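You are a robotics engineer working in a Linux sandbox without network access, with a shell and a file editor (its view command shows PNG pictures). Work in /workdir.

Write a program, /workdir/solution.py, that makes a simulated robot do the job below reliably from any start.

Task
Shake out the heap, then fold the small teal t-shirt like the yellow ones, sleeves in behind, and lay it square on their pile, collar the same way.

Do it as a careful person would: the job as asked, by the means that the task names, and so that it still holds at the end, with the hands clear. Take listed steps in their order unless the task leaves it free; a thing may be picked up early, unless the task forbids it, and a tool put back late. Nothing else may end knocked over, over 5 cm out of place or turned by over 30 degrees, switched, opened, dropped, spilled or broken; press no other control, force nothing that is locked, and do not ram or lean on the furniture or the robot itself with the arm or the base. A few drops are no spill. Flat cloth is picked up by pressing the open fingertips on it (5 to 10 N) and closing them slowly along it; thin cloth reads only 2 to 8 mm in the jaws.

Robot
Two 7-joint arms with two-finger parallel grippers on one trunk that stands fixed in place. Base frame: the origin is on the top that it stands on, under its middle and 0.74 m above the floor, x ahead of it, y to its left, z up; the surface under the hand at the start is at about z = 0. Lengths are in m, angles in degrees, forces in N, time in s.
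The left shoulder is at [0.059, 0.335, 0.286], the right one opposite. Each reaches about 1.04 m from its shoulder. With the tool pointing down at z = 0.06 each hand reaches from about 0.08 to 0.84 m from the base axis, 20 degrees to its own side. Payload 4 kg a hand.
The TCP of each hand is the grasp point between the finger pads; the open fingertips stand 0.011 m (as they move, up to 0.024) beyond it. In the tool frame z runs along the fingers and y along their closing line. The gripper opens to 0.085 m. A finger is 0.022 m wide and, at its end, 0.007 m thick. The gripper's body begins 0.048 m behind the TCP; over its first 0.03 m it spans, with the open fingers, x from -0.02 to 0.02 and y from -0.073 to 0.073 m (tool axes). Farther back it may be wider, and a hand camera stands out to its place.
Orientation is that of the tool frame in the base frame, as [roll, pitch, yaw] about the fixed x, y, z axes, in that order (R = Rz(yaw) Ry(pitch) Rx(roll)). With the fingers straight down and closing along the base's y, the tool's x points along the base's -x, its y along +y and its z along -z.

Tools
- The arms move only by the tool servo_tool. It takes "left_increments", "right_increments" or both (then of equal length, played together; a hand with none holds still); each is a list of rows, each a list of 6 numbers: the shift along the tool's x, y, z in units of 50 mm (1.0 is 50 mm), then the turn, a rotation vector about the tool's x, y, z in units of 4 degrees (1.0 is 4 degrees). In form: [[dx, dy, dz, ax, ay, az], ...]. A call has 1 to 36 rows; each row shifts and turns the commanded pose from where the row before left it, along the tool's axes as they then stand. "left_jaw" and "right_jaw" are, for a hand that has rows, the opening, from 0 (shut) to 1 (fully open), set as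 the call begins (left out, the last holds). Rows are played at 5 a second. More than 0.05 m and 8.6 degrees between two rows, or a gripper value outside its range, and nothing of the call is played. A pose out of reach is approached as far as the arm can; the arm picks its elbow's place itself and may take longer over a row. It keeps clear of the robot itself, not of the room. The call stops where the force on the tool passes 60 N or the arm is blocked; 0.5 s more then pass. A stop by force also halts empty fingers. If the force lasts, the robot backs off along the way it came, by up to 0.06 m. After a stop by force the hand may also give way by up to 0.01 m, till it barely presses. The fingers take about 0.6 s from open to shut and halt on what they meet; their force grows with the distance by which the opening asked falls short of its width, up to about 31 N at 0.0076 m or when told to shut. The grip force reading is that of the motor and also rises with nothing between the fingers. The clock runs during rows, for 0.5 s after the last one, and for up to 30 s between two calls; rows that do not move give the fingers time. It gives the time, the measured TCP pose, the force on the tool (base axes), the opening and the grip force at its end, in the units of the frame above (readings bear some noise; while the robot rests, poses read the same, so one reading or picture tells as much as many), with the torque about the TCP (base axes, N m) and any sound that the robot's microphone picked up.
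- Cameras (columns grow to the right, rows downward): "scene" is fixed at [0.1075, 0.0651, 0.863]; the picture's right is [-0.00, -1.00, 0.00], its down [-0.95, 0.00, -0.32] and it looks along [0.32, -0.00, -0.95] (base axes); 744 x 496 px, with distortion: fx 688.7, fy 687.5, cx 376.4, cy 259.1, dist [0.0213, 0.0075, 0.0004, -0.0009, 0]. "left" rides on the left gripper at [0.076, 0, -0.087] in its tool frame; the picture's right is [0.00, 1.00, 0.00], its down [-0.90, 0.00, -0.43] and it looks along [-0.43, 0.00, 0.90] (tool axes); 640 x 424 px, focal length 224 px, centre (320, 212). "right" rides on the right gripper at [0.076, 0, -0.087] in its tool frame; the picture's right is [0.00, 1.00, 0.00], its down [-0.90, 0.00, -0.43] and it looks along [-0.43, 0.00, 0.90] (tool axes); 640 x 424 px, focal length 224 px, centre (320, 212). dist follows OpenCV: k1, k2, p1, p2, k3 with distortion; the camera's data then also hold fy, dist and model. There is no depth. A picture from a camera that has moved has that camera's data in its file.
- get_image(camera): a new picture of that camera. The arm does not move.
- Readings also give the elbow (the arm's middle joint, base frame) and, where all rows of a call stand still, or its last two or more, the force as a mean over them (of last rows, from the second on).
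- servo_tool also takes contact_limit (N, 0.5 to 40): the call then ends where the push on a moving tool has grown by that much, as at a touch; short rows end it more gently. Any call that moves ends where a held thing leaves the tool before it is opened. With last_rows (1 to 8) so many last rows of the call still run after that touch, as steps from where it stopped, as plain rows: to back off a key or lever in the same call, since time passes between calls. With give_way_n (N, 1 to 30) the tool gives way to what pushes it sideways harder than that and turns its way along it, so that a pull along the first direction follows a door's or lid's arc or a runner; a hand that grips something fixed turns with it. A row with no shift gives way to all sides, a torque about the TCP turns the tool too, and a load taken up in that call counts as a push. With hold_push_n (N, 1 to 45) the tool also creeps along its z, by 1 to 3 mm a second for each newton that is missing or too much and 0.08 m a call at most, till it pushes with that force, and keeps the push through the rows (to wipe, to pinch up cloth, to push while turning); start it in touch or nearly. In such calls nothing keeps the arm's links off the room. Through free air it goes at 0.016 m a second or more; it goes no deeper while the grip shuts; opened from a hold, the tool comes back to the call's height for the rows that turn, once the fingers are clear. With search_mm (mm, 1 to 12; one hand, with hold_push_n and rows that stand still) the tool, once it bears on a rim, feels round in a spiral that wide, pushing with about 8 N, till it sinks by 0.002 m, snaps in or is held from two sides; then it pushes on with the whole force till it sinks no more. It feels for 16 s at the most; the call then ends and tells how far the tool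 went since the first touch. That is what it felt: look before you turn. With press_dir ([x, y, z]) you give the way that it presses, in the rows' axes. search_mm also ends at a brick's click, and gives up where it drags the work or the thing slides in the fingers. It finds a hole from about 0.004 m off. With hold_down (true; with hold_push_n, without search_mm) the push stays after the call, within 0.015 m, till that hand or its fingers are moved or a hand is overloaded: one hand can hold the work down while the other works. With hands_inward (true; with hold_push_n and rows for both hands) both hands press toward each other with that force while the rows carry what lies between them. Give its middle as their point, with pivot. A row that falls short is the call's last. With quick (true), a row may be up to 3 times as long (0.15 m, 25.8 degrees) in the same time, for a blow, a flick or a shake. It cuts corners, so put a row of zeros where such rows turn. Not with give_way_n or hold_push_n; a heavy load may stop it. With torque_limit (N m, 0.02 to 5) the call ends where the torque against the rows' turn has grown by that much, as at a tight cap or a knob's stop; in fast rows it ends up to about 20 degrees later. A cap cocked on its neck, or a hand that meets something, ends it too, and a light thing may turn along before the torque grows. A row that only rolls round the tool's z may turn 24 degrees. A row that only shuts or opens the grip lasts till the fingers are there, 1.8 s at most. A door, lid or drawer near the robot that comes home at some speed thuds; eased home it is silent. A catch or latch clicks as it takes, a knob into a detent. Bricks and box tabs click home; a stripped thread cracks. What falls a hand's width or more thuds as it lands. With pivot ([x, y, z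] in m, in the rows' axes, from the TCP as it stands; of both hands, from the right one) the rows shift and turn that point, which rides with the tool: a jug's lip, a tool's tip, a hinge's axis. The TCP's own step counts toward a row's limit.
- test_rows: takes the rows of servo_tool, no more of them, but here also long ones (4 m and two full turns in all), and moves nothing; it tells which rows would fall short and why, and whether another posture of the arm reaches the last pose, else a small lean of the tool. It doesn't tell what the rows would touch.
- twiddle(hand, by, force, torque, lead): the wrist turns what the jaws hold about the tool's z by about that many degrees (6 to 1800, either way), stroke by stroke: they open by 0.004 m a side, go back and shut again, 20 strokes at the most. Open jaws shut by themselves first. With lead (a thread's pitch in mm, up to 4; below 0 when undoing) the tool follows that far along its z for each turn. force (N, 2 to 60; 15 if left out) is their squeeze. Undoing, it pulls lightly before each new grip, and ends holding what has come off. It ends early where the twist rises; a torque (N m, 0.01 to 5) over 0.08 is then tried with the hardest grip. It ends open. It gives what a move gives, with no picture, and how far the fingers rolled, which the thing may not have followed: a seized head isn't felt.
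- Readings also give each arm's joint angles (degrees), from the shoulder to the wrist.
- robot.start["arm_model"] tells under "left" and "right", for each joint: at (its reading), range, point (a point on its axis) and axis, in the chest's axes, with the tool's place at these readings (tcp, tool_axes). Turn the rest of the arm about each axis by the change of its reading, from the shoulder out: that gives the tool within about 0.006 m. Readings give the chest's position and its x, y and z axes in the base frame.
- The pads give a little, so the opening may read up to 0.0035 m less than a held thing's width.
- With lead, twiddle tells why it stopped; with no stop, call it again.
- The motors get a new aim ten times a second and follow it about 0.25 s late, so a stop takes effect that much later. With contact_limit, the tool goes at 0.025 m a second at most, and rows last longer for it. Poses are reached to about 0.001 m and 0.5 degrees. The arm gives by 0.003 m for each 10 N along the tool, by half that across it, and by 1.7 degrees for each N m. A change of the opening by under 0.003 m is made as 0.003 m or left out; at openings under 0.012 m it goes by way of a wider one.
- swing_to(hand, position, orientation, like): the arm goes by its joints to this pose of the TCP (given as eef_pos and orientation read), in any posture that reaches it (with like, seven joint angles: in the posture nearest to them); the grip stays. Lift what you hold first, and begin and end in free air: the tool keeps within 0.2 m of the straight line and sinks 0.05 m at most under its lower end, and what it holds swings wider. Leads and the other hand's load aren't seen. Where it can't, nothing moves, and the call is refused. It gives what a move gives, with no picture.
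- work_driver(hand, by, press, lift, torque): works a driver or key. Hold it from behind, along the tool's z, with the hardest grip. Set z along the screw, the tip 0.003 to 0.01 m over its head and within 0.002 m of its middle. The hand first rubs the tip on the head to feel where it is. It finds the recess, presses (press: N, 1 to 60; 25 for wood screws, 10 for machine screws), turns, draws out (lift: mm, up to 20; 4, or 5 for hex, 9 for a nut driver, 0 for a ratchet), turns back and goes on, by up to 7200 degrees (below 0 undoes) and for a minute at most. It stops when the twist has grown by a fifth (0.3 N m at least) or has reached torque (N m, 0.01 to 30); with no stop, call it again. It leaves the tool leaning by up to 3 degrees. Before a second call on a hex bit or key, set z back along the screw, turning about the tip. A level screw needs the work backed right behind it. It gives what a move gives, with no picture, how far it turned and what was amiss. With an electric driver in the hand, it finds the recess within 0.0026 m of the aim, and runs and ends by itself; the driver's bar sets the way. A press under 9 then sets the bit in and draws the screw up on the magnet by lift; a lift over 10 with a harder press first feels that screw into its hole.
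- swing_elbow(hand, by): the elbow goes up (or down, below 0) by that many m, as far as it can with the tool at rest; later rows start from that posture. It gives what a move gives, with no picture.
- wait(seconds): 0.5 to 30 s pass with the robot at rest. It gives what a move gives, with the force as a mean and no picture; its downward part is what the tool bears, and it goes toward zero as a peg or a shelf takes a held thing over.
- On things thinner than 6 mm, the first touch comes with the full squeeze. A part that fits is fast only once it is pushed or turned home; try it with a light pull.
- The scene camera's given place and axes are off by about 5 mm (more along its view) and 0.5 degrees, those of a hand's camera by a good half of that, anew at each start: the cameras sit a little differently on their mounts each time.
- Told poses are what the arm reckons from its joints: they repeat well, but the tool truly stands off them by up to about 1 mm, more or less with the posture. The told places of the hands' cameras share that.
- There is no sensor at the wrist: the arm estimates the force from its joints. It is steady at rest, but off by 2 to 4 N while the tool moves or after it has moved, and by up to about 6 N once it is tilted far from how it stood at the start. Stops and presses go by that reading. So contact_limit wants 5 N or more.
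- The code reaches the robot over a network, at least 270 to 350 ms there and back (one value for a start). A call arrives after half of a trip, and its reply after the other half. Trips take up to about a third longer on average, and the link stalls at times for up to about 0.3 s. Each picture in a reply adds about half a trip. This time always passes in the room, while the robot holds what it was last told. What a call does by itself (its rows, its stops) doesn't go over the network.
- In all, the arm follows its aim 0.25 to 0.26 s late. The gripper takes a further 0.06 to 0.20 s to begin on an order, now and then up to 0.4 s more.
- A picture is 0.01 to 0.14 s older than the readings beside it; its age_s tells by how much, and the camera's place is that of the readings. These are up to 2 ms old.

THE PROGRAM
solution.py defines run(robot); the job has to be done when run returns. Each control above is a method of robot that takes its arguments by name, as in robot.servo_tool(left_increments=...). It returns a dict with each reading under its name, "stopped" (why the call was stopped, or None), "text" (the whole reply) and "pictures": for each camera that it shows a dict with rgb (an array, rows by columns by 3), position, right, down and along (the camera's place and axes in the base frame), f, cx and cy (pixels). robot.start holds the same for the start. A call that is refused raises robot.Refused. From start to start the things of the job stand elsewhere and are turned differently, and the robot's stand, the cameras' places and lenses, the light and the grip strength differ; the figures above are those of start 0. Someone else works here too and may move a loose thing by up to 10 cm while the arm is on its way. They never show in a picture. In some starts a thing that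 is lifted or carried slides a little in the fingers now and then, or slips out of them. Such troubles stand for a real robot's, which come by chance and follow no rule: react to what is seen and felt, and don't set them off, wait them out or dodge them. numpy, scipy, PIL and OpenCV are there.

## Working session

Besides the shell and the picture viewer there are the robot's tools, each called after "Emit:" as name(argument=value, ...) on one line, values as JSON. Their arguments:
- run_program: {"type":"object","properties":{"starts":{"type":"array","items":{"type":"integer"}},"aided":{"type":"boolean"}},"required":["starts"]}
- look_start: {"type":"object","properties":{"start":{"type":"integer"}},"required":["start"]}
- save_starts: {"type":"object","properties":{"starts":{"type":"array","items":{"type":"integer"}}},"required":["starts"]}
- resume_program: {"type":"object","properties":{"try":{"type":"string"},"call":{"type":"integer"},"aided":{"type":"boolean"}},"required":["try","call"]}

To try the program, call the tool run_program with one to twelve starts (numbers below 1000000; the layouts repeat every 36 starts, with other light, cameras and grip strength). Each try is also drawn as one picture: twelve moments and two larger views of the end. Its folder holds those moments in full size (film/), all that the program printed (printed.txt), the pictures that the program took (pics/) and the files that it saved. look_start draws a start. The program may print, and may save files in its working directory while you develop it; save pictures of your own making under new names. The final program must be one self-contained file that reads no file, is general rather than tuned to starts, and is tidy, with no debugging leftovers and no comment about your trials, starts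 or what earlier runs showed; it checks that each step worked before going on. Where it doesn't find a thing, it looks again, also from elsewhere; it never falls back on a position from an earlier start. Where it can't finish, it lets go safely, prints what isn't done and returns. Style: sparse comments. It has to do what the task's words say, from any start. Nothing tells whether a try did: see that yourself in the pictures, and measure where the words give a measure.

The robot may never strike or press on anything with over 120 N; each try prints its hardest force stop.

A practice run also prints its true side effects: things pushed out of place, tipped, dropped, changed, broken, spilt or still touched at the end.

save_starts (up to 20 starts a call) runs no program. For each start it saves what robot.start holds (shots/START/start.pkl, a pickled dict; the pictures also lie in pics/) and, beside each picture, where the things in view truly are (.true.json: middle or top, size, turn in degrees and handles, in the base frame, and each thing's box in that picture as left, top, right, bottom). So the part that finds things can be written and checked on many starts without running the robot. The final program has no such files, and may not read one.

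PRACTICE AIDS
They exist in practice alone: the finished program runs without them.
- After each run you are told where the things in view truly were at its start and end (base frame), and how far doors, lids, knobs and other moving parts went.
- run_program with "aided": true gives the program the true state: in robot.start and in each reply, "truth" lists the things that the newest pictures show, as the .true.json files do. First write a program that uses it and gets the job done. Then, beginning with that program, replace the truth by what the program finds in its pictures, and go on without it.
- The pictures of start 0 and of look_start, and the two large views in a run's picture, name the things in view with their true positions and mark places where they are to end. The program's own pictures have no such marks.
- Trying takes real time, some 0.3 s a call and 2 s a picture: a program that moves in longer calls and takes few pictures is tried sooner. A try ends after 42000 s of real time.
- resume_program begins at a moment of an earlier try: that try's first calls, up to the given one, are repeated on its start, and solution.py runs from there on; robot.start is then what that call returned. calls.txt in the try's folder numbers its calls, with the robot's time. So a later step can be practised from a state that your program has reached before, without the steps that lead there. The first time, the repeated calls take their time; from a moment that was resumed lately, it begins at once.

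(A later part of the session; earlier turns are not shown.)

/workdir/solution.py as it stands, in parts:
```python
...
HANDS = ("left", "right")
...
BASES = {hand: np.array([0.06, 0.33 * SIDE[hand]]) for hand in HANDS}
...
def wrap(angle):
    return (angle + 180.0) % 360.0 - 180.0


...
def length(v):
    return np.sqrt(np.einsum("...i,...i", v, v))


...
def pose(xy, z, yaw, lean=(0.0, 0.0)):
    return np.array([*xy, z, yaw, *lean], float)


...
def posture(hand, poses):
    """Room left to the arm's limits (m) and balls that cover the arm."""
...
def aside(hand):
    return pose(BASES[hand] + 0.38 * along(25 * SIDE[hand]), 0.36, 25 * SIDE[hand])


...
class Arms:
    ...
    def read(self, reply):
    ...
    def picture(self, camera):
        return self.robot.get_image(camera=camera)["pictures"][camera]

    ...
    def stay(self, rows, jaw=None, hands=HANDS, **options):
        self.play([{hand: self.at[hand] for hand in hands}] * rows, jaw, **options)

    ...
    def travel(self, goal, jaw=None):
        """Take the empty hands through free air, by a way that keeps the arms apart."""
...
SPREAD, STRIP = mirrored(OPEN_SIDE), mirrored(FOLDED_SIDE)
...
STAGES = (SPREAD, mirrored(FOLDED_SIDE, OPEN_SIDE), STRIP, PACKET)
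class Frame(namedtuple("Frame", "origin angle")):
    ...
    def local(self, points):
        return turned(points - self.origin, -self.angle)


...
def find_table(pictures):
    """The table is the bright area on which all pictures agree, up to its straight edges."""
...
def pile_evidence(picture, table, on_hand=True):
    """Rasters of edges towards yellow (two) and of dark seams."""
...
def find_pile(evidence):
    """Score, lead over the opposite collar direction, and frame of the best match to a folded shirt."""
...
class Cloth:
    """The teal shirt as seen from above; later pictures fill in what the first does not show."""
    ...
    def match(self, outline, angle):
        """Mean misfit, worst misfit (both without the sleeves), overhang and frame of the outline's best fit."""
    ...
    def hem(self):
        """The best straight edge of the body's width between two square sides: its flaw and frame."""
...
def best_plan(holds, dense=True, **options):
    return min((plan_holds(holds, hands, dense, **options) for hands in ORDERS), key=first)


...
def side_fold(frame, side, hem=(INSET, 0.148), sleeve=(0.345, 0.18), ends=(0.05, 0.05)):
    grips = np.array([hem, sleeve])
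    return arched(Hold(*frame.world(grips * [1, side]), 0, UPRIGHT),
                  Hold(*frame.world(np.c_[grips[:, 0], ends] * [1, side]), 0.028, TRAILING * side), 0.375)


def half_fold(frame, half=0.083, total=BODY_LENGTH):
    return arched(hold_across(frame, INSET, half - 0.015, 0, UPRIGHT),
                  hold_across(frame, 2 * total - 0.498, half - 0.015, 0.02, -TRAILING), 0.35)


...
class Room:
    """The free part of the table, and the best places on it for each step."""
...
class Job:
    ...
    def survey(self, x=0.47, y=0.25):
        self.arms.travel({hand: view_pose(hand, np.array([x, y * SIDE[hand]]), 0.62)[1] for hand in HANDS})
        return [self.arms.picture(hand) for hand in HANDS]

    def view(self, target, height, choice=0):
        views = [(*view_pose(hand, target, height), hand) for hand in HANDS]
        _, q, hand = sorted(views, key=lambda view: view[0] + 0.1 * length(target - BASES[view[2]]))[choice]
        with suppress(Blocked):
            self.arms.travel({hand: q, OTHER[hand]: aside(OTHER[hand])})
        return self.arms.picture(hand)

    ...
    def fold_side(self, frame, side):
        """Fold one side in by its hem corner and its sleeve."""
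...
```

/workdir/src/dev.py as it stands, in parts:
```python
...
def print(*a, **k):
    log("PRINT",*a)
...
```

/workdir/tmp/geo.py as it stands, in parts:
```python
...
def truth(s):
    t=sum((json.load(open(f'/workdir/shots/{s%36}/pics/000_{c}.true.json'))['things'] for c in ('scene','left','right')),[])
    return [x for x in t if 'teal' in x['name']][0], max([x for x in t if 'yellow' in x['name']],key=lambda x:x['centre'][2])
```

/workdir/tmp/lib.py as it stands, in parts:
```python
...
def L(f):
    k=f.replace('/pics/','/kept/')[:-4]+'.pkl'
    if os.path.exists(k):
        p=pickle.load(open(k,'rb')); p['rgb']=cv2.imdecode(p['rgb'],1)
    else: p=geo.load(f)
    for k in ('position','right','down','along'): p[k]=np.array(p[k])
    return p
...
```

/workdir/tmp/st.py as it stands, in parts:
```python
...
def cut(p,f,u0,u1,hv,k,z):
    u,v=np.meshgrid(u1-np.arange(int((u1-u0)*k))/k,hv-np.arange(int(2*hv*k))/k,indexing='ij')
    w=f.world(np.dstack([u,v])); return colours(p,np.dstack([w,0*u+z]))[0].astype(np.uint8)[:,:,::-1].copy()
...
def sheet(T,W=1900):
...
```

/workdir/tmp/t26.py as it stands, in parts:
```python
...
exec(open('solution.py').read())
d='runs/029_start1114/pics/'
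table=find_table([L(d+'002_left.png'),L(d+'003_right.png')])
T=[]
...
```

View /workdir/tmp/a.jpg

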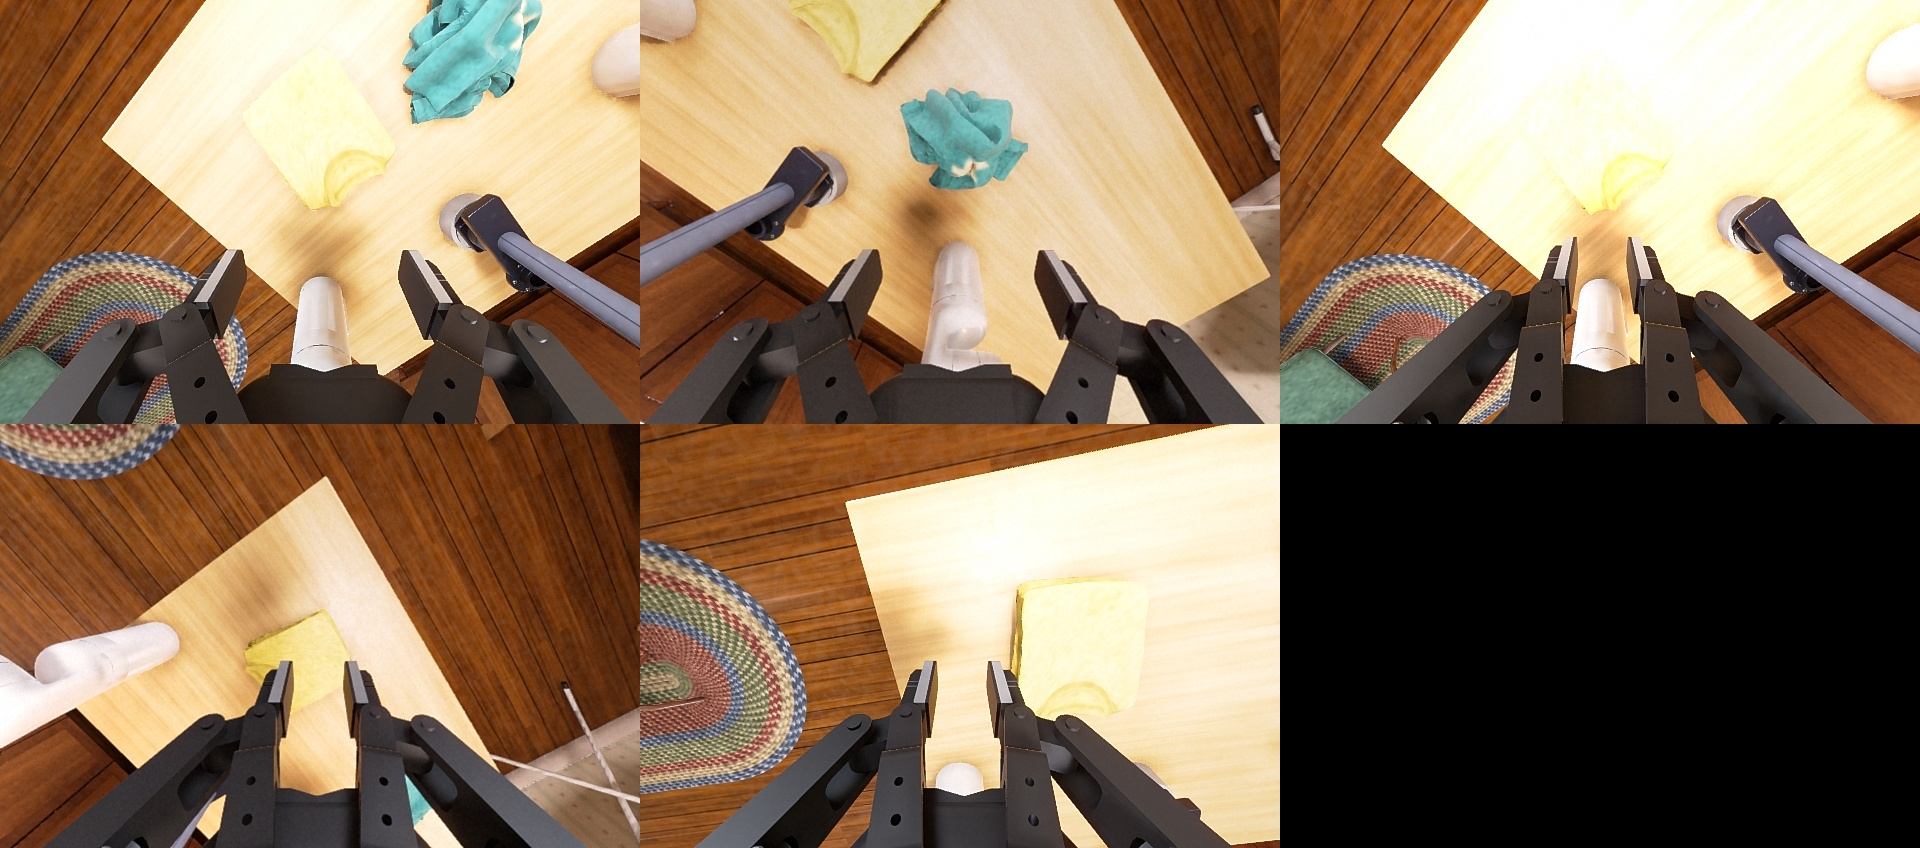

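```bash
cd /workdir && ls runs/029_start1114/pics | grep png | tail -n +80 | sed 's/.png//' | tr '\n' ' '; cat tmp/un2.py; cat tmp/lib.py | head -40; ls runs/029_start1114
```

```text
322_right 324_left 325_right 333_left 335_left 338_left 339_right 343_left 345_left 349_left 350_right 355_left 356_right 358_left 359_right 361_left 362_right 369_left 371_left 378_left 379_right 388_right 390_left 393_right 395_left 398_left 403_left 404_right 411_left 412_right 413_scene 427_left 431_left 432_right 442_left 443_right 444_scene 460_left 465_left 466_right 472_left 473_right 474_scene 489_left 495_left 496_right 502_left 503_right 504_scene 519_left 527_left 528_right 535_left 536_right 537_scene 548_left 550_left 557_left 558_right 568_left 569_right 570_scene 584_left 586_left 589_left 590_right 595_left 596_right 599_left 600_right 602_left 603_right 610_left 612_left 623_left 625_left 636_left 638_left 642_left 644_left 648_left 650_left 654_left 656_left 660_left 662_left 665_left 669_left 670_right 677_left 678_right 679_scene 694_left 698_left 699_right 705_left 706_right 707_scene 722_left 726_left 727_right 733_left 734_right 735_scene 747_left 749_left 752_left 753_right 759_left 760_right 761_scene 776_left 778_left 782_left 783_right 787_left 789_left 792_left 793_right 798_left 799_right 801_left 802_right 805_left 806_right 813_left 815_left 818_left 819_right 824_left 825_right 827_left 828_right 830_left 831_right 838_left 840_left 847_left 848_right 858_right 860_left 862_right 867_left 868_right 877_left 878_right 879_scene 892_left __name__='x'
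exec(open('tmp/st.py').read())
# un2.py run k starts : all stages of the last attempt
T=[]; k=float(sys.argv[2]); ALL=np.ones(GRID.shape[:2],bool)
for s in sys.argv[3:]:
    d=f'runs/{sys.argv[1]}_start{s}'; t=geo.truth(int(s)%36)[1]; P=Frame(np.array(t['centre'][:2]),t['yaw']+90)
    fs=sorted(glob.glob(d+'/pics/*.png'),key=lambda f:int(os.path.basename(f).split('_')[0])); N=[int(os.path.basename(f).split('_')[0]) for f in fs]
    single=[f for f,n in zip(fs,N) if n>4 and n-1 not in N and n+1 not in N and 'scene' not in f]
    F=None
    for j in range(len(single)-5,0,-1):
        c=Cloth([L(single[j])],ALL)
        if c.found and c.area>.118:
            m=c.match(SPREAD,c.hem()[1].angle); F=m.frame; break
    for f in single[j:-2]:
        p=L(f); c=Cloth([p],ALL)
        hv=.23 if c.area>.09 else .125; u0=-.03 if c.area>.055 else .18
        o=cut(p,F,u0,.47,hv,k,.005)
        for v in (-.09,0,.09): o[::4,int((hv-v)*k)]=(0,0,255)
        cv2.putText(o,f'{s}:{os.path.basename(f)[:3]}',(2,13),0,.45,(0,0,0),1); T.append(o)
    o=cut(L(single[-1]),P,-.155,.155,.135,k,.05); cv2.rectangle(o,(int((.135-.0945)*k),int((.155-.1145)*k)),(int((.135+.0945)*k),int((.155+.1145)*k)),(0,0,255),1); T.append(o)
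sheet(T)
import sys,glob,time,json,pickle; sys.path.insert(0,'/workdir/tmp')
import geo,os
exec(''.join(open(f).read() for f in sorted(glob.glob('/workdir/src/[a-w]_*.py'))))
def L(f):
    k=f.replace('/pics/','/kept/')[:-4]+'.pkl'
    if os.path.exists(k):
        p=pickle.load(open(k,'rb')); p['rgb']=cv2.imdecode(p['rgb'],1)
    else: p=geo.load(f)
    for k in ('position','right','down','along'): p[k]=np.array(p[k])
    return p
def log(*a): print(*[np.round(x,3).tolist() if isinstance(x,(np.ndarray,np.floating,float)) else x for x in a],end=' ')
calls.txt
film
film.png
pics
printed.txt
solution.py
```

```bash
cd /workdir && cat > tmp/t27.py <<'E'
__name__='x'
exec(open('tmp/st.py').read())
exec(open('solution.py').read())
d='runs/029_start1114/pics/'
T=[]
for n in '086_left 335_left 338_left 339_right 584_left 612_left 625_left 662_left 778_left 782_left 783_right 789_left'.split():
    p=L(d+n+'.png'); o=cv2.resize(p['rgb'][:,:,::-1].astype(np.uint8),None,fx=.75,fy=.75); cv2.putText(o,n,(2,16),0,.6,(255,0,0),2); T.append(o)
sheet(T,1930)
table=find_table([L(d+'002_left.png'),L(d+'003_right.png')])
for n in ('088_left','308_left','586_left','778_left'):
    c=Cloth([L(d+n+'.png')],table); m=c.match(SPREAD,c.hem()[1].angle); f=m.frame
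    print(n,m[:3],f,[round(best_plan(h).cost,1) for h in (side_fold(f,1),side_fold(f,-1),half_fold(f))])
E
python tmp/t27.py; sed -n 605,665p runs/029_start1114/calls.txt | tr '\n' ';'
```

```text
088_left (np.float64(0.0021572902804468394), np.float64(0.012584452272197226), np.float64(0.01840393351783746)) Frame(origin=array([ 0.33907904, -0.05013365]), angle=np.float64(274.65941630702343)) [np.float64(0.7), np.float64(2.7), np.float64(7.8)]
308_left (np.float64(0.002781214686888846), np.float64(0.012065553059184211), np.float64(0.006336856579104151)) Frame(origin=array([ 0.33761958, -0.05163853]), angle=np.float64(276.3251389984436)) [np.float64(0.7), np.float64(1.9), np.float64(7.8)]
586_left (np.float64(0.001979010363024021), np.float64(0.008535671215208776), np.float64(0.0316108430178866)) Frame(origin=array([ 0.32840013, -0.0411515 ]), angle=np.float64(275.01381430881787)) [np.float64(0.7), np.float64(5.9), np.float64(7.9)]
778_left (np.float64(0.005062647515673059), np.float64(0.017273781017361815), np.float64(0.015021452502110944)) Frame(origin=array([ 0.33693671, -0.04636573]), angle=np.float64(274.800105042062)) [np.float64(0.7), np.float64(2.9), np.float64(7.6)]
605 1167.3 s servo_tool;606 1167.5 s get_image;607 1170.2 s servo_tool;608 1170.5 s get_image;609 1171.7 s servo_tool;610 1174.1 s servo_tool;611 1174.4 s get_image;612 1181.1 s servo_tool;613 1182.7 s swing_to;614 1183.9 s servo_tool;615 1184.2 s get_image;616 1184.6 s get_image;617 1186.2 s servo_tool;618 1187.3 s servo_tool;619 1193.1 s servo_tool;620 1197.1 s servo_tool;621 1199.1 s servo_tool;622 1199.4 s get_image;623 1199.9 s get_image;624 1200.3 s get_image;625 1202.0 s servo_tool;626 1203.7 s servo_tool;627 1204.7 s servo_tool;628 1205.7 s servo_tool;629 1206.7 s servo_tool;630 1207.7 s servo_tool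;631 1208.7 s servo_tool;632 1212.1 s servo_tool;633 1217.7 s servo_tool;634 1222.8 s servo_tool;635 1224.2 s servo_tool;636 1226.2 s servo_tool;637 1227.5 s servo_tool;638 1230.7 s servo_tool;639 1231.0 s get_image;640 1238.6 s servo_tool;641 1241.3 s swing_to;642 1242.7 s servo_tool;643 1243.0 s get_image;644 1243.4 s get_image;645 1245.1 s servo_tool;646 1246.3 s servo_tool;647 1252.1 s servo_tool;648 1255.6 s servo_tool;649 1258.8 s servo_tool;650 1259.0 s get_image;651 1259.5 s get_image;652 1259.9 s get_image;653 1262.3 s servo_tool;654 1263.3 s servo_tool;655 1264.3 s servo_tool;656 1265.3 s servo_tool;657 1266.3 s servo_tool;658 1267.3 s servo_tool;659 1268.2 s servo_tool;660 1272.2 s servo_tool;661 1278.6 s servo_tool;662 1284.3 s servo_tool;663 1285.7 s servo_tool;664 1287.5 s servo_tool;665 1288.8 s servo_tool;
```

View /workdir/tmp/a.jpg

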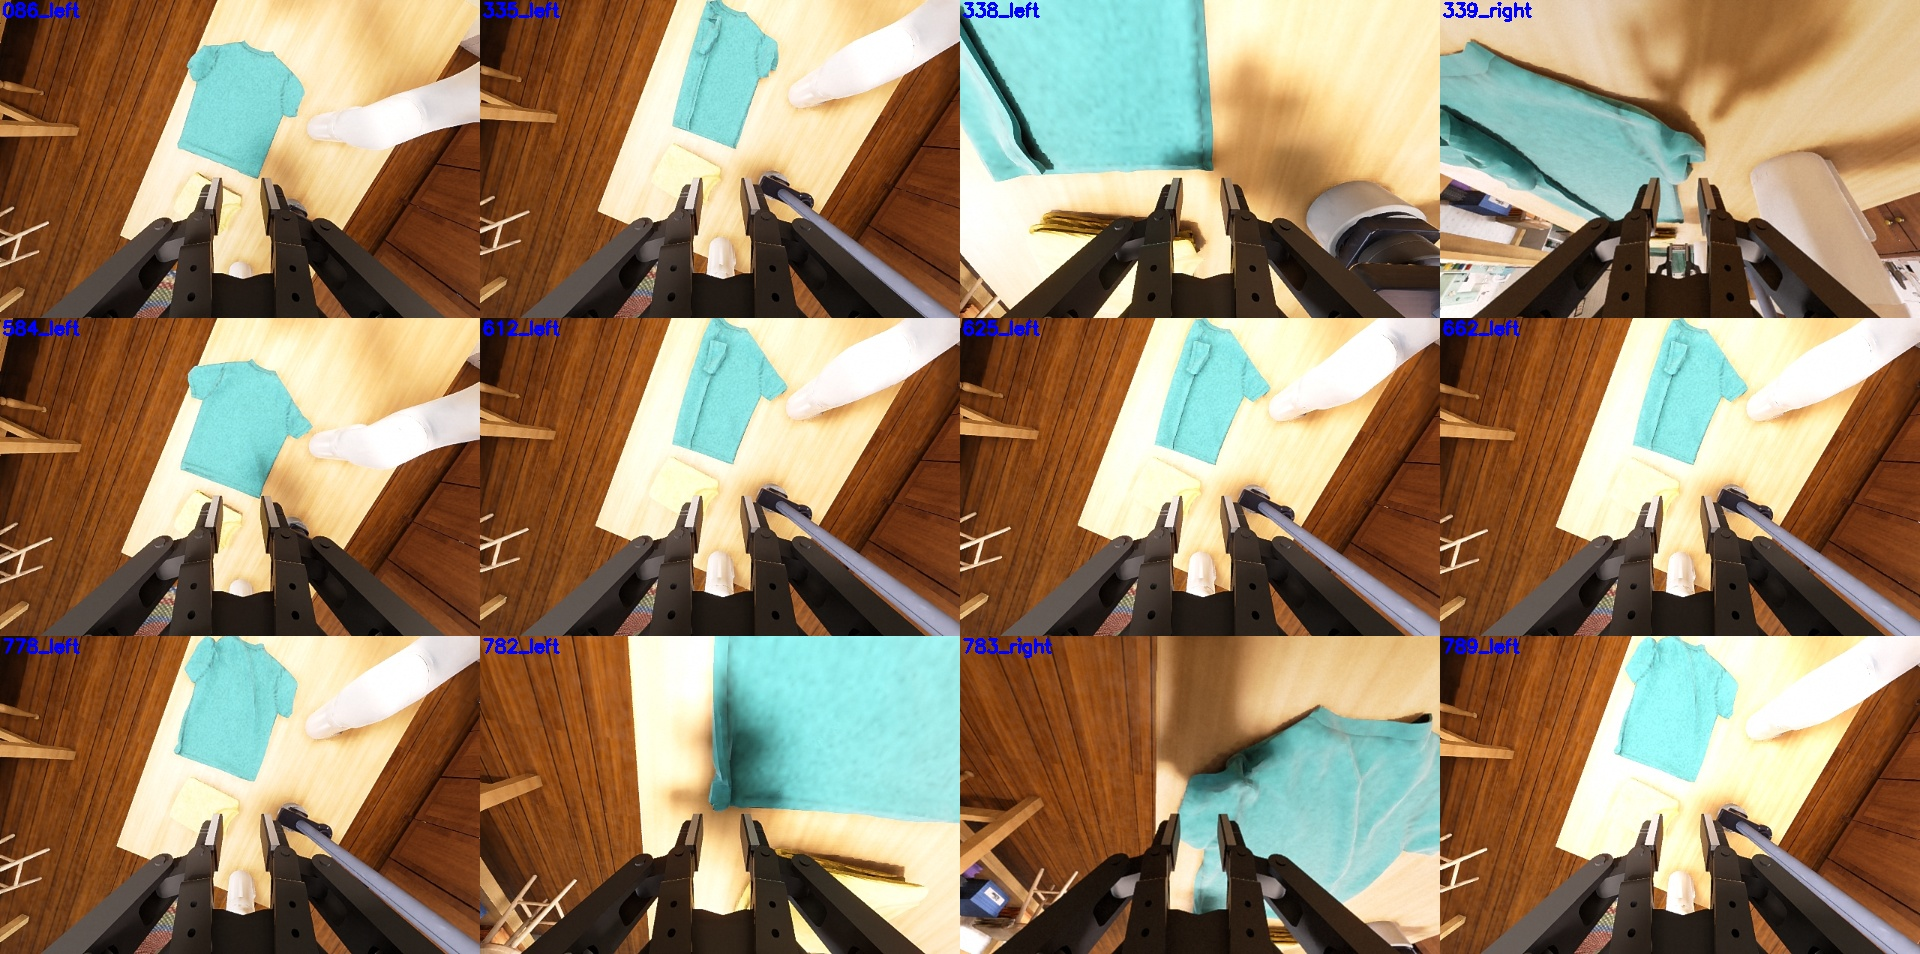

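```bash
cd /workdir && cat > tmp/t28.py <<'E'
__name__='x'
exec(open('tmp/st.py').read())
exec(open('solution.py').read())
d='runs/029_start1114/pics/'
table=find_table([L(d+'002_left.png'),L(d+'003_right.png')])
pile=Frame(np.array([0.2958,0.1055]),174.76)
np.set_printoptions(precision=3,suppress=True)
for n in ('120_left','335_left','345_left','612_left','625_left','638_left','815_left'):
  for misses in (0,1,2):
    c=Cloth([L(d+n+'.png')],table); f=c.match(STAGES[1],275).frame
    j=Job.__new__(Job); j.room=Room(table,pile); j.cloth=c; j.misses=misses
    def fold(holds,opening,trim=None):
        p=best_plan(holds); q=p.legs[0][0]['right']
        print(n,misses,'cost %.1f'%p.cost,q,'local',f.local(q[:2]),'to base %.3f'%length(q[:2]-BASES['right']),'room',posture('right',q)[0],posture('right',q+pose((0,0),.06,0))[0],posture('right',q+pose((0,0),.13,0))[0])
    j.fold=fold; j.fold_side(f,-1)
E
python tmp/t28.py; cat runs/029_start1114/pics/000_right.json; ls shots | head -80 | tr '\n' ' '
```

```text
120_left 0 cost 8.0 [  0.182  -0.396   0.    -93.1     2.163  39.941] local [ 0.345 -0.191] to base 0.139 room [-0.002] [0.037] [0.043]
120_left 1 cost 8.0 [  0.182  -0.396   0.    -93.1     2.163  39.941] local [ 0.345 -0.191] to base 0.139 room [-0.002] [0.037] [0.043]
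120_left 2 cost 8.0 [  0.182  -0.396   0.    -93.1     2.163  39.941] local [ 0.345 -0.191] to base 0.139 room [-0.002] [0.037] [0.043]
335_left 0 cost 2.0 [  0.215  -0.412   0.    -86.902  -1.621  29.956] local [ 0.35  -0.172] to base 0.175 room [0.02] [0.039] [0.062]
335_left 1 cost 2.0 [  0.215  -0.412   0.    -86.902  -1.621  29.956] local [ 0.35  -0.172] to base 0.175 room [0.02] [0.039] [0.062]
335_left 2 cost 2.0 [  0.215  -0.412   0.    -86.902  -1.621  29.956] local [ 0.35  -0.172] to base 0.175 room [0.02] [0.039] [0.062]
345_left 0 cost 2.0 [  0.215  -0.412   0.    -87.049  -1.545  29.96 ] local [ 0.35  -0.171] to base 0.175 room [0.02] [0.039] [0.062]
345_left 1 cost 2.0 [  0.215  -0.412   0.    -87.049  -1.545  29.96 ] local [ 0.35  -0.171] to base 0.175 room [0.02] [0.039] [0.062]
345_left 2 cost 2.0 [  0.215  -0.412   0.    -87.049  -1.545  29.96 ] local [ 0.35  -0.171] to base 0.175 room [0.02] [0.039] [0.062]
612_left 0 cost 38.5 [   0.142   -0.359    0.    -100.136    7.039   39.376] local [ 0.31  -0.218] to base 0.087 room [-0.021] [-0.019] [-0.016]
612_left 1 cost 38.5 [   0.142   -0.359    0.    -100.136    7.039   39.376] local [ 0.31  -0.218] to base 0.087 room [-0.021] [-0.019] [-0.016]
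612_left 2 cost 38.5 [   0.142   -0.359    0.    -100.136    7.039   39.376] local [ 0.31  -0.218] to base 0.087 room [-0.021] [-0.019] [-0.016]
625_left 0 cost 40.3 [   0.14    -0.359    0.    -100.589    7.35    39.319] local [ 0.31 -0.22] to base 0.085 room [-0.022] [-0.02] [-0.018]
625_left 1 cost 40.3 [   0.14    -0.359    0.    -100.589    7.35    39.319] local [ 0.31 -0.22] to base 0.085 room [-0.022] [-0.02] [-0.018]
625_left 2 cost 40.3 [   0.14    -0.359    0.    -100.589    7.35    39.319] local [ 0.31 -0.22] to base 0.085 room [-0.022] [-0.02] [-0.018]
638_left 0 cost 45.1 [   0.141   -0.356    0.    -100.956    7.602   39.271] local [ 0.305 -0.219] to base 0.085 room [-0.025] [-0.023] [-0.02]
638_left 1 cost 45.1 [   0.141   -0.356    0.    -100.956    7.602   39.271] local [ 0.305 -0.219] to base 0.085 room [-0.025] [-0.023] [-0.02]
638_left 2 cost 45.1 [   0.141   -0.356    0.    -100.956    7.602   39.271] local [ 0.305 -0.219] to base 0.085 room [-0.025] [-0.023] [-0.02]
815_left 0 cost 3.0 [  0.2    -0.397   0.    -91.275   0.667  29.993] local [ 0.345 -0.181] to base 0.155 room [0.004] [0.013] [0.038]
815_left 1 cost 3.0 [  0.2    -0.397   0.    -91.275   0.667  29.993] local [ 0.345 -0.181] to base 0.155 room [0.004] [0.013] [0.038]
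815_left 2 cost 3.0 [  0.2    -0.397   0.    -91.275   0.667  29.993] local [ 0.345 -0.181] to base 0.155 room [0.004] [0.013] [0.038]
{"position": [0.3069, -0.4961, 0.4148], "right": [0.0022, 1.0, 0.0002], "down": [0.9028, -0.0021, 0.4301], "along": [0.4301, -0.0007, -0.9028], "f": 223.9, "cx": 320.0, "cy": 212.0, "age_s": 0.025}0 1 10 11 12 13 14 15 16 17 18 19 2 20 2016 2017 2018 2019 2020 2021 2022 2023 2024 2025 2026 2027 2028 2029 2030 2031 2032 2033 2034 2035 2036 2037 2038 2039 2040 2041 2042 2043 2044 2045 2046 2047 2048 2049 2050 2051 2052 2053 2054 2055 21 22 23 24 25 26 27 28 29 3 30 31 32 33 34 35 4 5 6 7 8 9 
```

```bash
cd /workdir && cp solution.py old/solution_029.py && cp -r src old/src_029 && cat src/x_survey.py src/dev.py tmp/ed.py && cat > tmp/t29.py <<'E'
import glob,cv2,numpy as np,re
R={}
for d in glob.glob('shots/*/pics')+glob.glob('runs/*/pics'):
    s=int(re.findall(r'(\d+)/pics',d)[0])
    if s in R: continue
    r=[]
    for h in ('left','right'):
        f=glob.glob(d+f'/000_{h}.png')
        if not f: break
        a=cv2.imread(f[0]); r.append(round(float((a[...,1]>=250).mean()),3))
    else: R[s]=r
for s in sorted(R,key=lambda s:-max(R[s]))[:30]: print(s,s%36,R[s])
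print(len(R))
E
python tmp/t29.py
```

```text
def run(robot):
    a=Arms(robot)
    tr=robot.start["truth"]
    heap=np.array([t for t in tr if "teal" in t["name"]][0]["centre"][:2]); pile=np.array([t for t in tr if "yellow" in t["name"]][0]["centre"][:2])
    a.travel({h:view_pose(h,np.array([0.47,0.25*SIDE[h]]),0.62)[1] for h in HANDS},jaw=0.085)
    a.picture("left");a.picture("right")
    a.travel({h:aside(h) for h in HANDS})
    a.picture("scene")
    for t,H in ((pile,0.42),(heap,0.42)):
        (c,q),h=min(((view_pose(h,t,H),h) for h in HANDS),key=lambda x:x[0][0]+length(t-BASES[x[1]])*.1)
        a.travel({h:q,OTHER[h]:aside(OTHER[h])})
        a.picture(h)
# ---- dev
import os, re, builtins, time, pickle, json
_LOG = open("log.txt", "w")
def log(*a):
    builtins.print(*[np.round(x,3).tolist() if isinstance(x,(np.ndarray,np.floating,float)) else x for x in a], file=_LOG, flush=True)
def print(*a, **k):
    log("PRINT",*a)
def variant():
    return int(re.search(r"start(\d+)", os.getcwd()).group(1)) // 36
_play, _picture = Arms.play, Arms.picture
def _play2(s, path, jaw=None, **o):
    t0=time.time()
    try: _play(s,path,jaw,**o)
    finally:
        r=s.reply
        log("  servo",len(path),"jaw" if jaw is not None else "",jaw if jaw is not None else "","t",r["time_s"],"real %.0f"%(time.time()-t0),r["stopped"] or "",*[f'{h[0]}:{np.round(s.at[h][:3],3).tolist()}{np.round(s.at[h][3:]).astype(int).tolist()} F{r[h+"_contact_force"]} w{r[h+"_width"]} g{r[h+"_grip_force"]}'.replace(", ",",") for h in HANDS],*[l for l in r["text"].split("\n") if not l.startswith(("left_","right_","chest","time_s")) and "joints allow" not in l and "truth" not in l[:10]])
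def _picture2(s,camera):
    rep=s.robot.get_image(camera=camera)
    s.truth=rep.get("truth",[])
    fs=sorted(f for f in os.listdir("pics") if f.endswith(".png")) if os.path.isdir("pics") else []
    log("  look",camera,fs[-1:] ,[(t["own_corners"],t["neck"],t["lies_open"],t["top_z"]) for t in s.truth if "teal" in t["name"]])
    with open("looks.jsonl","a") as f: f.write(json.dumps(dict(camera=camera,file=fs[-1:],t=s.reply["time_s"],truth=s.truth,at={h:s.at[h].tolist() for h in HANDS},joints={h:s.reply[h+"_joint angles"] for h in HANDS}))+"\n")
    p=rep["pictures"][camera]
    if fs:
        os.makedirs("kept",exist_ok=True)
        pickle.dump({**p,"rgb":cv2.imencode(".jpg",np.asarray(p["rgb"],np.uint8),[1,95,cv2.IMWRITE_JPEG_SAMPLING_FACTOR,cv2.IMWRITE_JPEG_SAMPLING_FACTOR_444])[1]},open("kept/"+fs[-1][:-4]+".pkl","wb"))
    return p
Arms.play, Arms.picture = _play2, _picture2
def side_views(job):
    pile=job.room.pile; opts=[]
    for h,d,fl,r in product(HANDS,(90,-90,70,-70,110,-110),(90,-90),(.2,.16)):
        a=pile.angle+d; xy=pile.origin-along(a)*r-along(a+fl)*.076
        q=pose(xy,.05,unwound(h,xy,a+fl),along(a)*62)
        opts.append((strain(posture(h,[q,q+pose((0,0),.13,0)])[0]).sum()+abs(abs(d)-90)/10+(.2-r)*10,h,q))
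    c,h,q=min(opts,key=first)
    with suppress(Trouble):
        job.arms.travel({h:q+pose((0,0),.13,0),OTHER[h]:aside(OTHER[h])}); job.arms.raise_elbows(); job.arms.move({h:q}); job.arms.picture(h); job.arms.rise()
        return "SIDEVIEW"
def sub(f,a,b,new):
    f='/workdir/src/'+f; s=open(f).read(); i=s.index(a); j=s.index(b,i) if b else len(s); open(f,'w').write(s[:i]+new+s[j:])
def rep(f,a,b):
    f='/workdir/src/'+f; s=open(f).read(); assert a in s,(f,a); open(f,'w').write(s.replace(a,b))
34 34 [0.186, 0.443]
2026 10 [0.442, 0.0]
1037 29 [0.017, 0.404]
12 12 [0.0, 0.354]
4 4 [0.336, 0.0]
2045 29 [0.334, 0.0]
14 14 [0.323, 0.0]
1114 34 [0.302, 0.008]
119 11 [0.0, 0.292]
16 16 [0.0, 0.291]
5 5 [0.289, 0.076]
2054 2 [0.283, 0.245]
29 29 [0.275, 0.0]
2018 2 [0.272, 0.0]
1084 4 [0.0, 0.271]
2047 31 [0.249, 0.034]
2022 6 [0.238, 0.005]
1021 13 [0.0, 0.234]
1026 18 [0.227, 0.0]
1042 34 [0.0, 0.224]
32 32 [0.22, 0.0]
1034 26 [0.213, 0.0]
3 3 [0.0, 0.203]
2023 7 [0.0, 0.199]
30 30 [0.195, 0.054]
101 29 [0.004, 0.191]
2033 17 [0.0, 0.188]
33 33 [0.019, 0.177]
1093 13 [0.174, 0.001]
1011 3 [0.0, 0.169]
160
```

```bash
cd /workdir && cp old/solution_029.py solution.py && cat >> solution.py <<'E'


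def run(robot):
    j = Job(robot)
    pile = np.array([t for t in robot.start["truth"] if "yellow" in t["name"]][0]["centre"][:2])
    j.survey()
    j.arms.stay(1, 0.04)
    for choice, height in ((0, .55), (0, .42), (0, .34), (0, .27), (1, .5), (1, .4), (1, .32)):
        j.view(pile, height, choice)
    j.arms.travel({hand: aside(hand) for hand in HANDS})
    j.arms.picture("scene")
E
```

```text
(no output)
```

Emit:
run_program(starts=[34,2026,1037,12,4,2045,14,1114,5,2054,29,2018], aided=true)

```text
start 34: the program ran to its end; ended at 31 s after 20 calls; force stops 0; side effects: none; picture: runs/030_start34/film.png
truly, at the start (base frame, m): small teal t-shirt middle [0.252, -0.145, 0.031], its own corners (two of the hem, then the upper outer ends) [[0.285, -0.143, 0.008], [0.263, -0.13, 0.001], [0.219, -0.046, 0.001], [0.25, -0.249, 0.002]], the middle of its top edge [0.205, -0.15, 0.002], 22% lying open; folded yellow t-shirt middle [0.3, 0.107, 0.031], turned 84.0 degrees; folded yellow t-shirt middle [0.302, 0.121, 0.01], turned 82.0 degrees
truly, at the end (base frame, m): small teal t-shirt middle [0.252, -0.145, 0.031], its own corners (two of the hem, then the upper outer ends) [[0.285, -0.143, 0.008], [0.263, -0.13, 0.001], [0.219, -0.046, 0.001], [0.25, -0.249, 0.002]], the middle of its top edge [0.205, -0.15, 0.002], 22% lying open

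start 2026: the program ran to its end; ended at 32 s after 20 calls; force stops 0; side effects: none; picture: runs/030_start2026/film.png
truly, at the start (base frame, m): small teal t-shirt middle [0.341, -0.074, 0.031], its own corners (two of the hem, then the upper outer ends) [[0.374, -0.07, 0.008], [0.35, -0.058, 0.001], [0.301, 0.022, 0.001], [0.347, -0.178, 0.002]], the middle of its top edge [0.294, -0.082, 0.002], 22% lying open; folded yellow t-shirt middle [0.371, 0.209, 0.031], turned 101.0 degrees; folded yellow t-shirt middle [0.369, 0.211, 0.01], turned 99.0 degrees
truly, at the end (base frame, m): small teal t-shirt middle [0.341, -0.074, 0.031], its own corners (two of the hem, then the upper outer ends) [[0.374, -0.07, 0.008], [0.35, -0.058, 0.001], [0.301, 0.022, 0.001], [0.347, -0.178, 0.002]], the middle of its top edge [0.294, -0.082, 0.002], 22% lying open

start 1037: the program ran to its end; ended at 41 s after 22 calls; force stops 0; side effects: none; picture: runs/030_start1037/film.png
truly, at the start (base frame, m): small teal t-shirt middle [0.306, 0.289, 0.031], its own corners (two of the hem, then the upper outer ends) [[0.336, 0.304, 0.008], [0.31, 0.307, 0.001], [0.238, 0.367, 0.001], [0.344, 0.192, 0.002]], the middle of its top edge [0.264, 0.267, 0.002], 22% lying open; folded yellow t-shirt middle [0.304, 0.579, 0.031], turned 75.0 degrees; folded yellow t-shirt middle [0.309, 0.587, 0.01], turned 72.0 degrees
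truly, at the end (base frame, m): small teal t-shirt middle [0.306, 0.289, 0.031], its own corners (two of the hem, then the upper outer ends) [[0.336, 0.304, 0.008], [0.31, 0.307, 0.001], [0.238, 0.367, 0.001], [0.344, 0.192, 0.002]], the middle of its top edge [0.264, 0.267, 0.002], 22% lying open; folded yellow t-shirt middle [0.304, 0.579, 0.031], turned 75.0 degrees; folded yellow t-shirt middle [0.309, 0.587, 0.01], turned 72.0 degrees

start 12: the program ran to its end; ended at 35 s after 20 calls; force stops 0; side effects: none; picture: runs/030_start12/film.png
truly, at the start (base frame, m): small teal t-shirt middle [0.247, 0.071, 0.031], its own corners (two of the hem, then the upper outer ends) [[0.275, 0.053, 0.008], [0.265, 0.077, 0.001], [0.279, 0.17, 0.001], [0.184, -0.012, 0.002]], the middle of its top edge [0.207, 0.095, 0.002], 21% lying open; folded yellow t-shirt middle [0.458, 0.301, 0.031], turned 49.0 degrees; folded yellow t-shirt middle [0.461, 0.307, 0.01], turned 46.0 degrees
truly, at the end (base frame, m): small teal t-shirt middle [0.247, 0.071, 0.031], its own corners (two of the hem, then the upper outer ends) [[0.275, 0.053, 0.008], [0.265, 0.077, 0.001], [0.279, 0.17, 0.001], [0.184, -0.012, 0.002]], the middle of its top edge [0.207, 0.095, 0.002], 21% lying open; folded yellow t-shirt middle [0.458, 0.301, 0.031], turned 49.0 degrees; folded yellow t-shirt middle [0.461, 0.307, 0.01], turned 46.0 degrees

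start 4: the program ran to its end; ended at 41 s after 21 calls; force stops 0; side effects: none; picture: runs/030_start4/film.png
truly, at the start (base frame, m): small teal t-shirt middle [0.284, 0.223, 0.031], its own corners (two of the hem, then the upper outer ends) [[0.314, 0.239, 0.008], [0.288, 0.242, 0.001], [0.215, 0.301, 0.001], [0.324, 0.128, 0.002]], the middle of its top edge [0.243, 0.201, 0.002], 21% lying open; folded yellow t-shirt middle [0.269, 0.518, 0.031], turned 103.0 degrees; folded yellow t-shirt middle [0.267, 0.52, 0.01], turned 100.0 degrees
truly, at the end (base frame, m): small teal t-shirt middle [0.284, 0.223, 0.031], its own corners (two of the hem, then the upper outer ends) [[0.314, 0.239, 0.008], [0.288, 0.242, 0.001], [0.215, 0.301, 0.001], [0.324, 0.128, 0.002]], the middle of its top edge [0.243, 0.201, 0.002], 21% lying open; folded yellow t-shirt middle [0.269, 0.518, 0.031], turned 103.0 degrees; folded yellow t-shirt middle [0.267, 0.52, 0.01], turned 100.0 degrees

start 2045: the program ran to its end; ended at 45 s after 22 calls; force stops 0; side effects: none; picture: runs/030_start2045/film.png
truly, at the start (base frame, m): small teal t-shirt middle [0.306, 0.288, 0.031], its own corners (two of the hem, then the upper outer ends) [[0.336, 0.303, 0.008], [0.31, 0.307, 0.001], [0.238, 0.367, 0.001], [0.344, 0.192, 0.002]], the middle of its top edge [0.264, 0.266, 0.002], 22% lying open; folded yellow t-shirt middle [0.305, 0.579, 0.031], turned 75.0 degrees; folded yellow t-shirt middle [0.309, 0.587, 0.01], turned 72.0 degrees
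truly, at the end (base frame, m): small teal t-shirt middle [0.306, 0.288, 0.031], its own corners (two of the hem, then the upper outer ends) [[0.336, 0.303, 0.008], [0.31, 0.307, 0.001], [0.238, 0.367, 0.001], [0.344, 0.192, 0.002]], the middle of its top edge [0.264, 0.266, 0.002], 22% lying open; folded yellow t-shirt middle [0.305, 0.579, 0.031], turned 75.0 degrees; folded yellow t-shirt middle [0.309, 0.587, 0.01], turned 72.0 degrees

start 14: the program ran to its end; ended at 37 s after 20 calls; force stops 0; side effects: none; picture: runs/030_start14/film.png
truly, at the start (base frame, m): small teal t-shirt middle [0.305, 0.068, 0.031], its own corners (two of the hem, then the upper outer ends) [[0.338, 0.07, 0.008], [0.315, 0.084, 0.001], [0.272, 0.166, 0.001], [0.304, -0.036, 0.002]], the middle of its top edge [0.258, 0.063, 0.002], 21% lying open; folded yellow t-shirt middle [0.324, 0.389, 0.031], turned 86.0 degrees; folded yellow t-shirt middle [0.326, 0.401, 0.01], turned 83.0 degrees
truly, at the end (base frame, m): small teal t-shirt middle [0.305, 0.068, 0.031], its own corners (two of the hem, then the upper outer ends) [[0.338, 0.07, 0.008], [0.315, 0.084, 0.001], [0.272, 0.166, 0.001], [0.304, -0.036, 0.002]], the middle of its top edge [0.258, 0.063, 0.002], 21% lying open; folded yellow t-shirt middle [0.324, 0.389, 0.031], turned 86.0 degrees; folded yellow t-shirt middle [0.326, 0.401, 0.01], turned 83.0 degrees

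start 1114: the program ran to its end; ended at 32 s after 20 calls; force stops 0; side effects: none; picture: runs/030_start1114/film.png
truly, at the start (base frame, m): small teal t-shirt middle [0.252, -0.145, 0.031], its own corners (two of the hem, then the upper outer ends) [[0.285, -0.143, 0.008], [0.263, -0.13, 0.001], [0.219, -0.046, 0.001], [0.25, -0.249, 0.002]], the middle of its top edge [0.205, -0.15, 0.002], 22% lying open; folded yellow t-shirt middle [0.3, 0.107, 0.031], turned 84.0 degrees; folded yellow t-shirt middle [0.302, 0.121, 0.01], turned 82.0 degrees
truly, at the end (base frame, m): small teal t-shirt middle [0.252, -0.145, 0.031], its own corners (two of the hem, then the upper outer ends) [[0.285, -0.143, 0.008], [0.263, -0.13, 0.001], [0.219, -0.046, 0.001], [0.25, -0.249, 0.002]], the middle of its top edge [0.205, -0.15, 0.002], 22% lying open

start 5: the program ran to its end; ended at 36 s after 20 calls; force stops 0; side effects: none; picture: runs/030_start5/film.png
truly, at the start (base frame, m): small teal t-shirt middle [0.281, 0.01, 0.031], its own corners (two of the hem, then the upper outer ends) [[0.308, -0.009, 0.008], [0.299, 0.016, 0.001], [0.317, 0.107, 0.001], [0.215, -0.07, 0.002]], the middle of its top edge [0.241, 0.036, 0.002], 22% lying open; folded yellow t-shirt middle [0.493, 0.198, 0.031], turned 68.0 degrees; folded yellow t-shirt middle [0.497, 0.205, 0.01], turned 65.0 degrees
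truly, at the end (base frame, m): small teal t-shirt middle [0.281, 0.01, 0.031], its own corners (two of the hem, then the upper outer ends) [[0.308, -0.009, 0.008], [0.299, 0.016, 0.001], [0.317, 0.107, 0.001], [0.215, -0.07, 0.002]], the middle of its top edge [0.241, 0.036, 0.002], 22% lying open

start 2054: the program ran to its end; ended at 34 s after 20 calls; force stops 0; side effects: none; picture: runs/030_start2054/film.png
truly, at the start (base frame, m): small teal t-shirt middle [0.331, -0.052, 0.031], its own corners (two of the hem, then the upper outer ends) [[0.363, -0.063, 0.008], [0.347, -0.042, 0.001], [0.341, 0.051, 0.001], [0.289, -0.147, 0.002]], the middle of its top edge [0.287, -0.038, 0.002], 22% lying open; folded yellow t-shirt middle [0.499, 0.159, 0.031], turned 43.0 degrees; folded yellow t-shirt middle [0.508, 0.166, 0.01], turned 40.0 degrees
truly, at the end (base frame, m): small teal t-shirt middle [0.331, -0.052, 0.031], its own corners (two of the hem, then the upper outer ends) [[0.363, -0.063, 0.008], [0.347, -0.042, 0.001], [0.341, 0.051, 0.001], [0.289, -0.147, 0.002]], the middle of its top edge [0.287, -0.038, 0.002], 22% lying open

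start 29: the program ran to its end; ended at 46 s after 22 calls; force stops 0; side effects: none; picture: runs/030_start29/film.png
truly, at the start (base frame, m): small teal t-shirt middle [0.306, 0.288, 0.031], its own corners (two of the hem, then the upper outer ends) [[0.336, 0.303, 0.008], [0.31, 0.307, 0.001], [0.238, 0.367, 0.001], [0.344, 0.192, 0.002]], the middle of its top edge [0.264, 0.266, 0.002], 22% lying open; folded yellow t-shirt middle [0.305, 0.579, 0.031], turned 75.0 degrees; folded yellow t-shirt middle [0.309, 0.587, 0.01], turned 72.0 degrees
truly, at the end (base frame, m): small teal t-shirt middle [0.306, 0.288, 0.031], its own corners (two of the hem, then the upper outer ends) [[0.336, 0.303, 0.008], [0.31, 0.307, 0.001], [0.238, 0.367, 0.001], [0.344, 0.192, 0.002]], the middle of its top edge [0.264, 0.266, 0.002], 22% lying open; folded yellow t-shirt middle [0.305, 0.579, 0.031], turned 75.0 degrees; folded yellow t-shirt middle [0.309, 0.587, 0.01], turned 72.0 degrees

start 2018: the program ran to its end; ended at 35 s after 20 calls; force stops 0; side effects: none; picture: runs/030_start2018/film.png
truly, at the start (base frame, m): small teal t-shirt middle [0.331, -0.052, 0.031], its own corners (two of the hem, then the upper outer ends) [[0.363, -0.063, 0.008], [0.347, -0.042, 0.001], [0.341, 0.051, 0.001], [0.289, -0.147, 0.002]], the middle of its top edge [0.287, -0.038, 0.002], 22% lying open; folded yellow t-shirt middle [0.499, 0.159, 0.031], turned 43.0 degrees; folded yellow t-shirt middle [0.508, 0.166, 0.01], turned 40.0 degrees
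truly, at the end (base frame, m): small teal t-shirt middle [0.331, -0.052, 0.031], its own corners (two of the hem, then the upper outer ends) [[0.363, -0.063, 0.008], [0.347, -0.042, 0.001], [0.341, 0.051, 0.001], [0.289, -0.147, 0.002]], the middle of its top edge [0.287, -0.038, 0.002], 22% lying open
```

```bash
cd /workdir && cp old/solution_029.py solution.py && cat > tmp/t30.py <<'E'
__name__='x'
exec(open('tmp/st.py').read())
exec(open('solution.py').read())
T=[]
for d in sorted(glob.glob('runs/030_*')):
    s=int(d.split('start')[1]); t=geo.truth(s%36)[1]; P=Frame(np.array(t['centre'][:2]),t['yaw']+90)
    fs=sorted(glob.glob(d+'/pics/*.png'))[3:]
    table=find_table([L(f) for f in fs[:2]]); out=[]
    for f in fs[2:]:
        p=L(f); sc,ld,F=find_pile(pile_evidence(p,table,'scene' not in f)); e=P.local(F.origin)*1e3
        out.append('%.2f/%.2f %s'%(sc,ld,'%+3d%+3d%+2d'%(*e,wrap(F.angle-P.angle)) if length(e)<50 and abs(wrap(F.angle-P.angle))<20 else '  WRONG ' if length(e)>50 else '  FLIP  '))
        T.append(cut(p,P,-.15,.15,.125,500,.04))
    print('%4d'%s,' | '.join(out))
sheet(T,2001)
E
python tmp/t30.py
```

```text
1037 1.06/0.31  +2 -1+0 | 1.10/0.32  +3 -1+0 | 1.07/0.29  +3 -1+0 | 0.84/0.25  +4 +0+0 | 1.01/0.23  +4 +5+1 | 1.08/0.35  +2 +5+0 | 0.99/0.35  +3 +4+1 | 1.07/0.19  +2 +3+1
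1114 0.52/0.09   WRONG  | 0.54/0.12   WRONG  | 0.47/0.02   WRONG  | 0.81/0.27  +4 +1+1 | 1.11/0.30  +5 +0+0 | 1.08/0.30  +5 +0+0 | 1.02/0.29  +5 +0+0 | 1.10/0.31  +4 -8+1
  12 1.06/0.29  +1 -3+0 | 1.11/0.30  +2 -2+0 | 1.05/0.32  +1 -2+0 | 0.75/0.30  +2 -2+0 | 0.86/0.30  +3 -1+1 | 0.47/0.01   WRONG  | 0.64/0.20  +5 -5+3 | 1.13/0.28  +7+13+0
  14 0.51/0.01   WRONG  | 0.60/0.08  -3 -4+3 | 0.66/0.22  -3 +2+0 | 0.89/0.27  +1 +0+0 | 1.09/0.31  +1 -1+1 | 1.09/0.32  +1 +0+1 | 1.05/0.29  +1 -1+1 | 0.46/0.12   WRONG 
2018 0.44/0.00   WRONG  | 0.50/0.01   WRONG  | 0.51/0.01   FLIP   | 0.43/0.00   WRONG  | 1.09/0.31  +2 -2+0 | 1.10/0.32  +2 -1+1 | 1.11/0.37  +1 -1+0 | 1.15/0.29  +6 +4+0
2026 0.57/0.00   WRONG  | 0.66/0.25  +3 +1+1 | 0.57/0.19  +3 +4+0 | 0.37/0.01   WRONG  | 1.11/0.26  +6 +1+1 | 1.11/0.27  +6 +1+1 | 0.99/0.25  +5 +1+1 | 1.12/0.28  +8 -3+2
2045 0.92/0.31  +7 -2+0 | 1.09/0.32  +7 -1+0 | 0.94/0.34  +7 -1+0 | 0.81/0.29  +6 +0+0 | 1.10/0.18  +6 +0+0 | 1.12/0.20  +5 +0+0 | 1.10/0.20  +4 +0+0 | 0.45/0.00   FLIP  
2054 0.87/0.30  +1 -1+0 | 1.05/0.35  +2 +0+0 | 0.46/0.00   WRONG  | 0.44/0.02   WRONG  | 1.11/0.32  +4 +1+0 | 0.75/0.32  +3 +0+1 | 0.76/0.37  +2 +1+0 | 1.15/0.29  +2 +2+1
  29 0.70/0.23  -1 -2+1 | 0.58/0.04   WRONG  | 0.54/0.04   WRONG  | 0.37/0.01   WRONG  | 1.11/0.21  +1 -1+1 | 1.12/0.20  +1 +0+1 | 1.12/0.20  +1 +0+1 | 1.11/0.19  +0 +4+0
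  34 0.72/0.23  +3 -1+1 | 0.81/0.29  +3 +0+0 | 0.82/0.26  +2 +0+0 | 0.40/0.05   WRONG  | 0.49/0.07   WRONG  | 0.45/0.03   FLIP   | 0.52/0.08 -18-27+7 | 1.13/0.28 +13-17+2
   4 0.66/0.08   WRONG  | 0.66/0.14  +0 -1+2 | 0.47/0.01   WRONG  | 0.46/0.02   WRONG  | 1.13/0.31  +3 +3+1 | 1.13/0.30  +4 +3+1 | 1.06/0.30  +3 +2+1 | 0.29/0.04   WRONG 
   5 0.70/0.32  +5 -2+0 | 0.75/0.30  +4 -1+0 | 0.44/0.01   WRONG  | 0.44/0.02   WRONG  | 1.10/0.34  +5 -3+0 | 1.04/0.38  +4 -2+0 | 1.05/0.40  +3 -2+0 | 0.91/0.30  -5 +0+1
```

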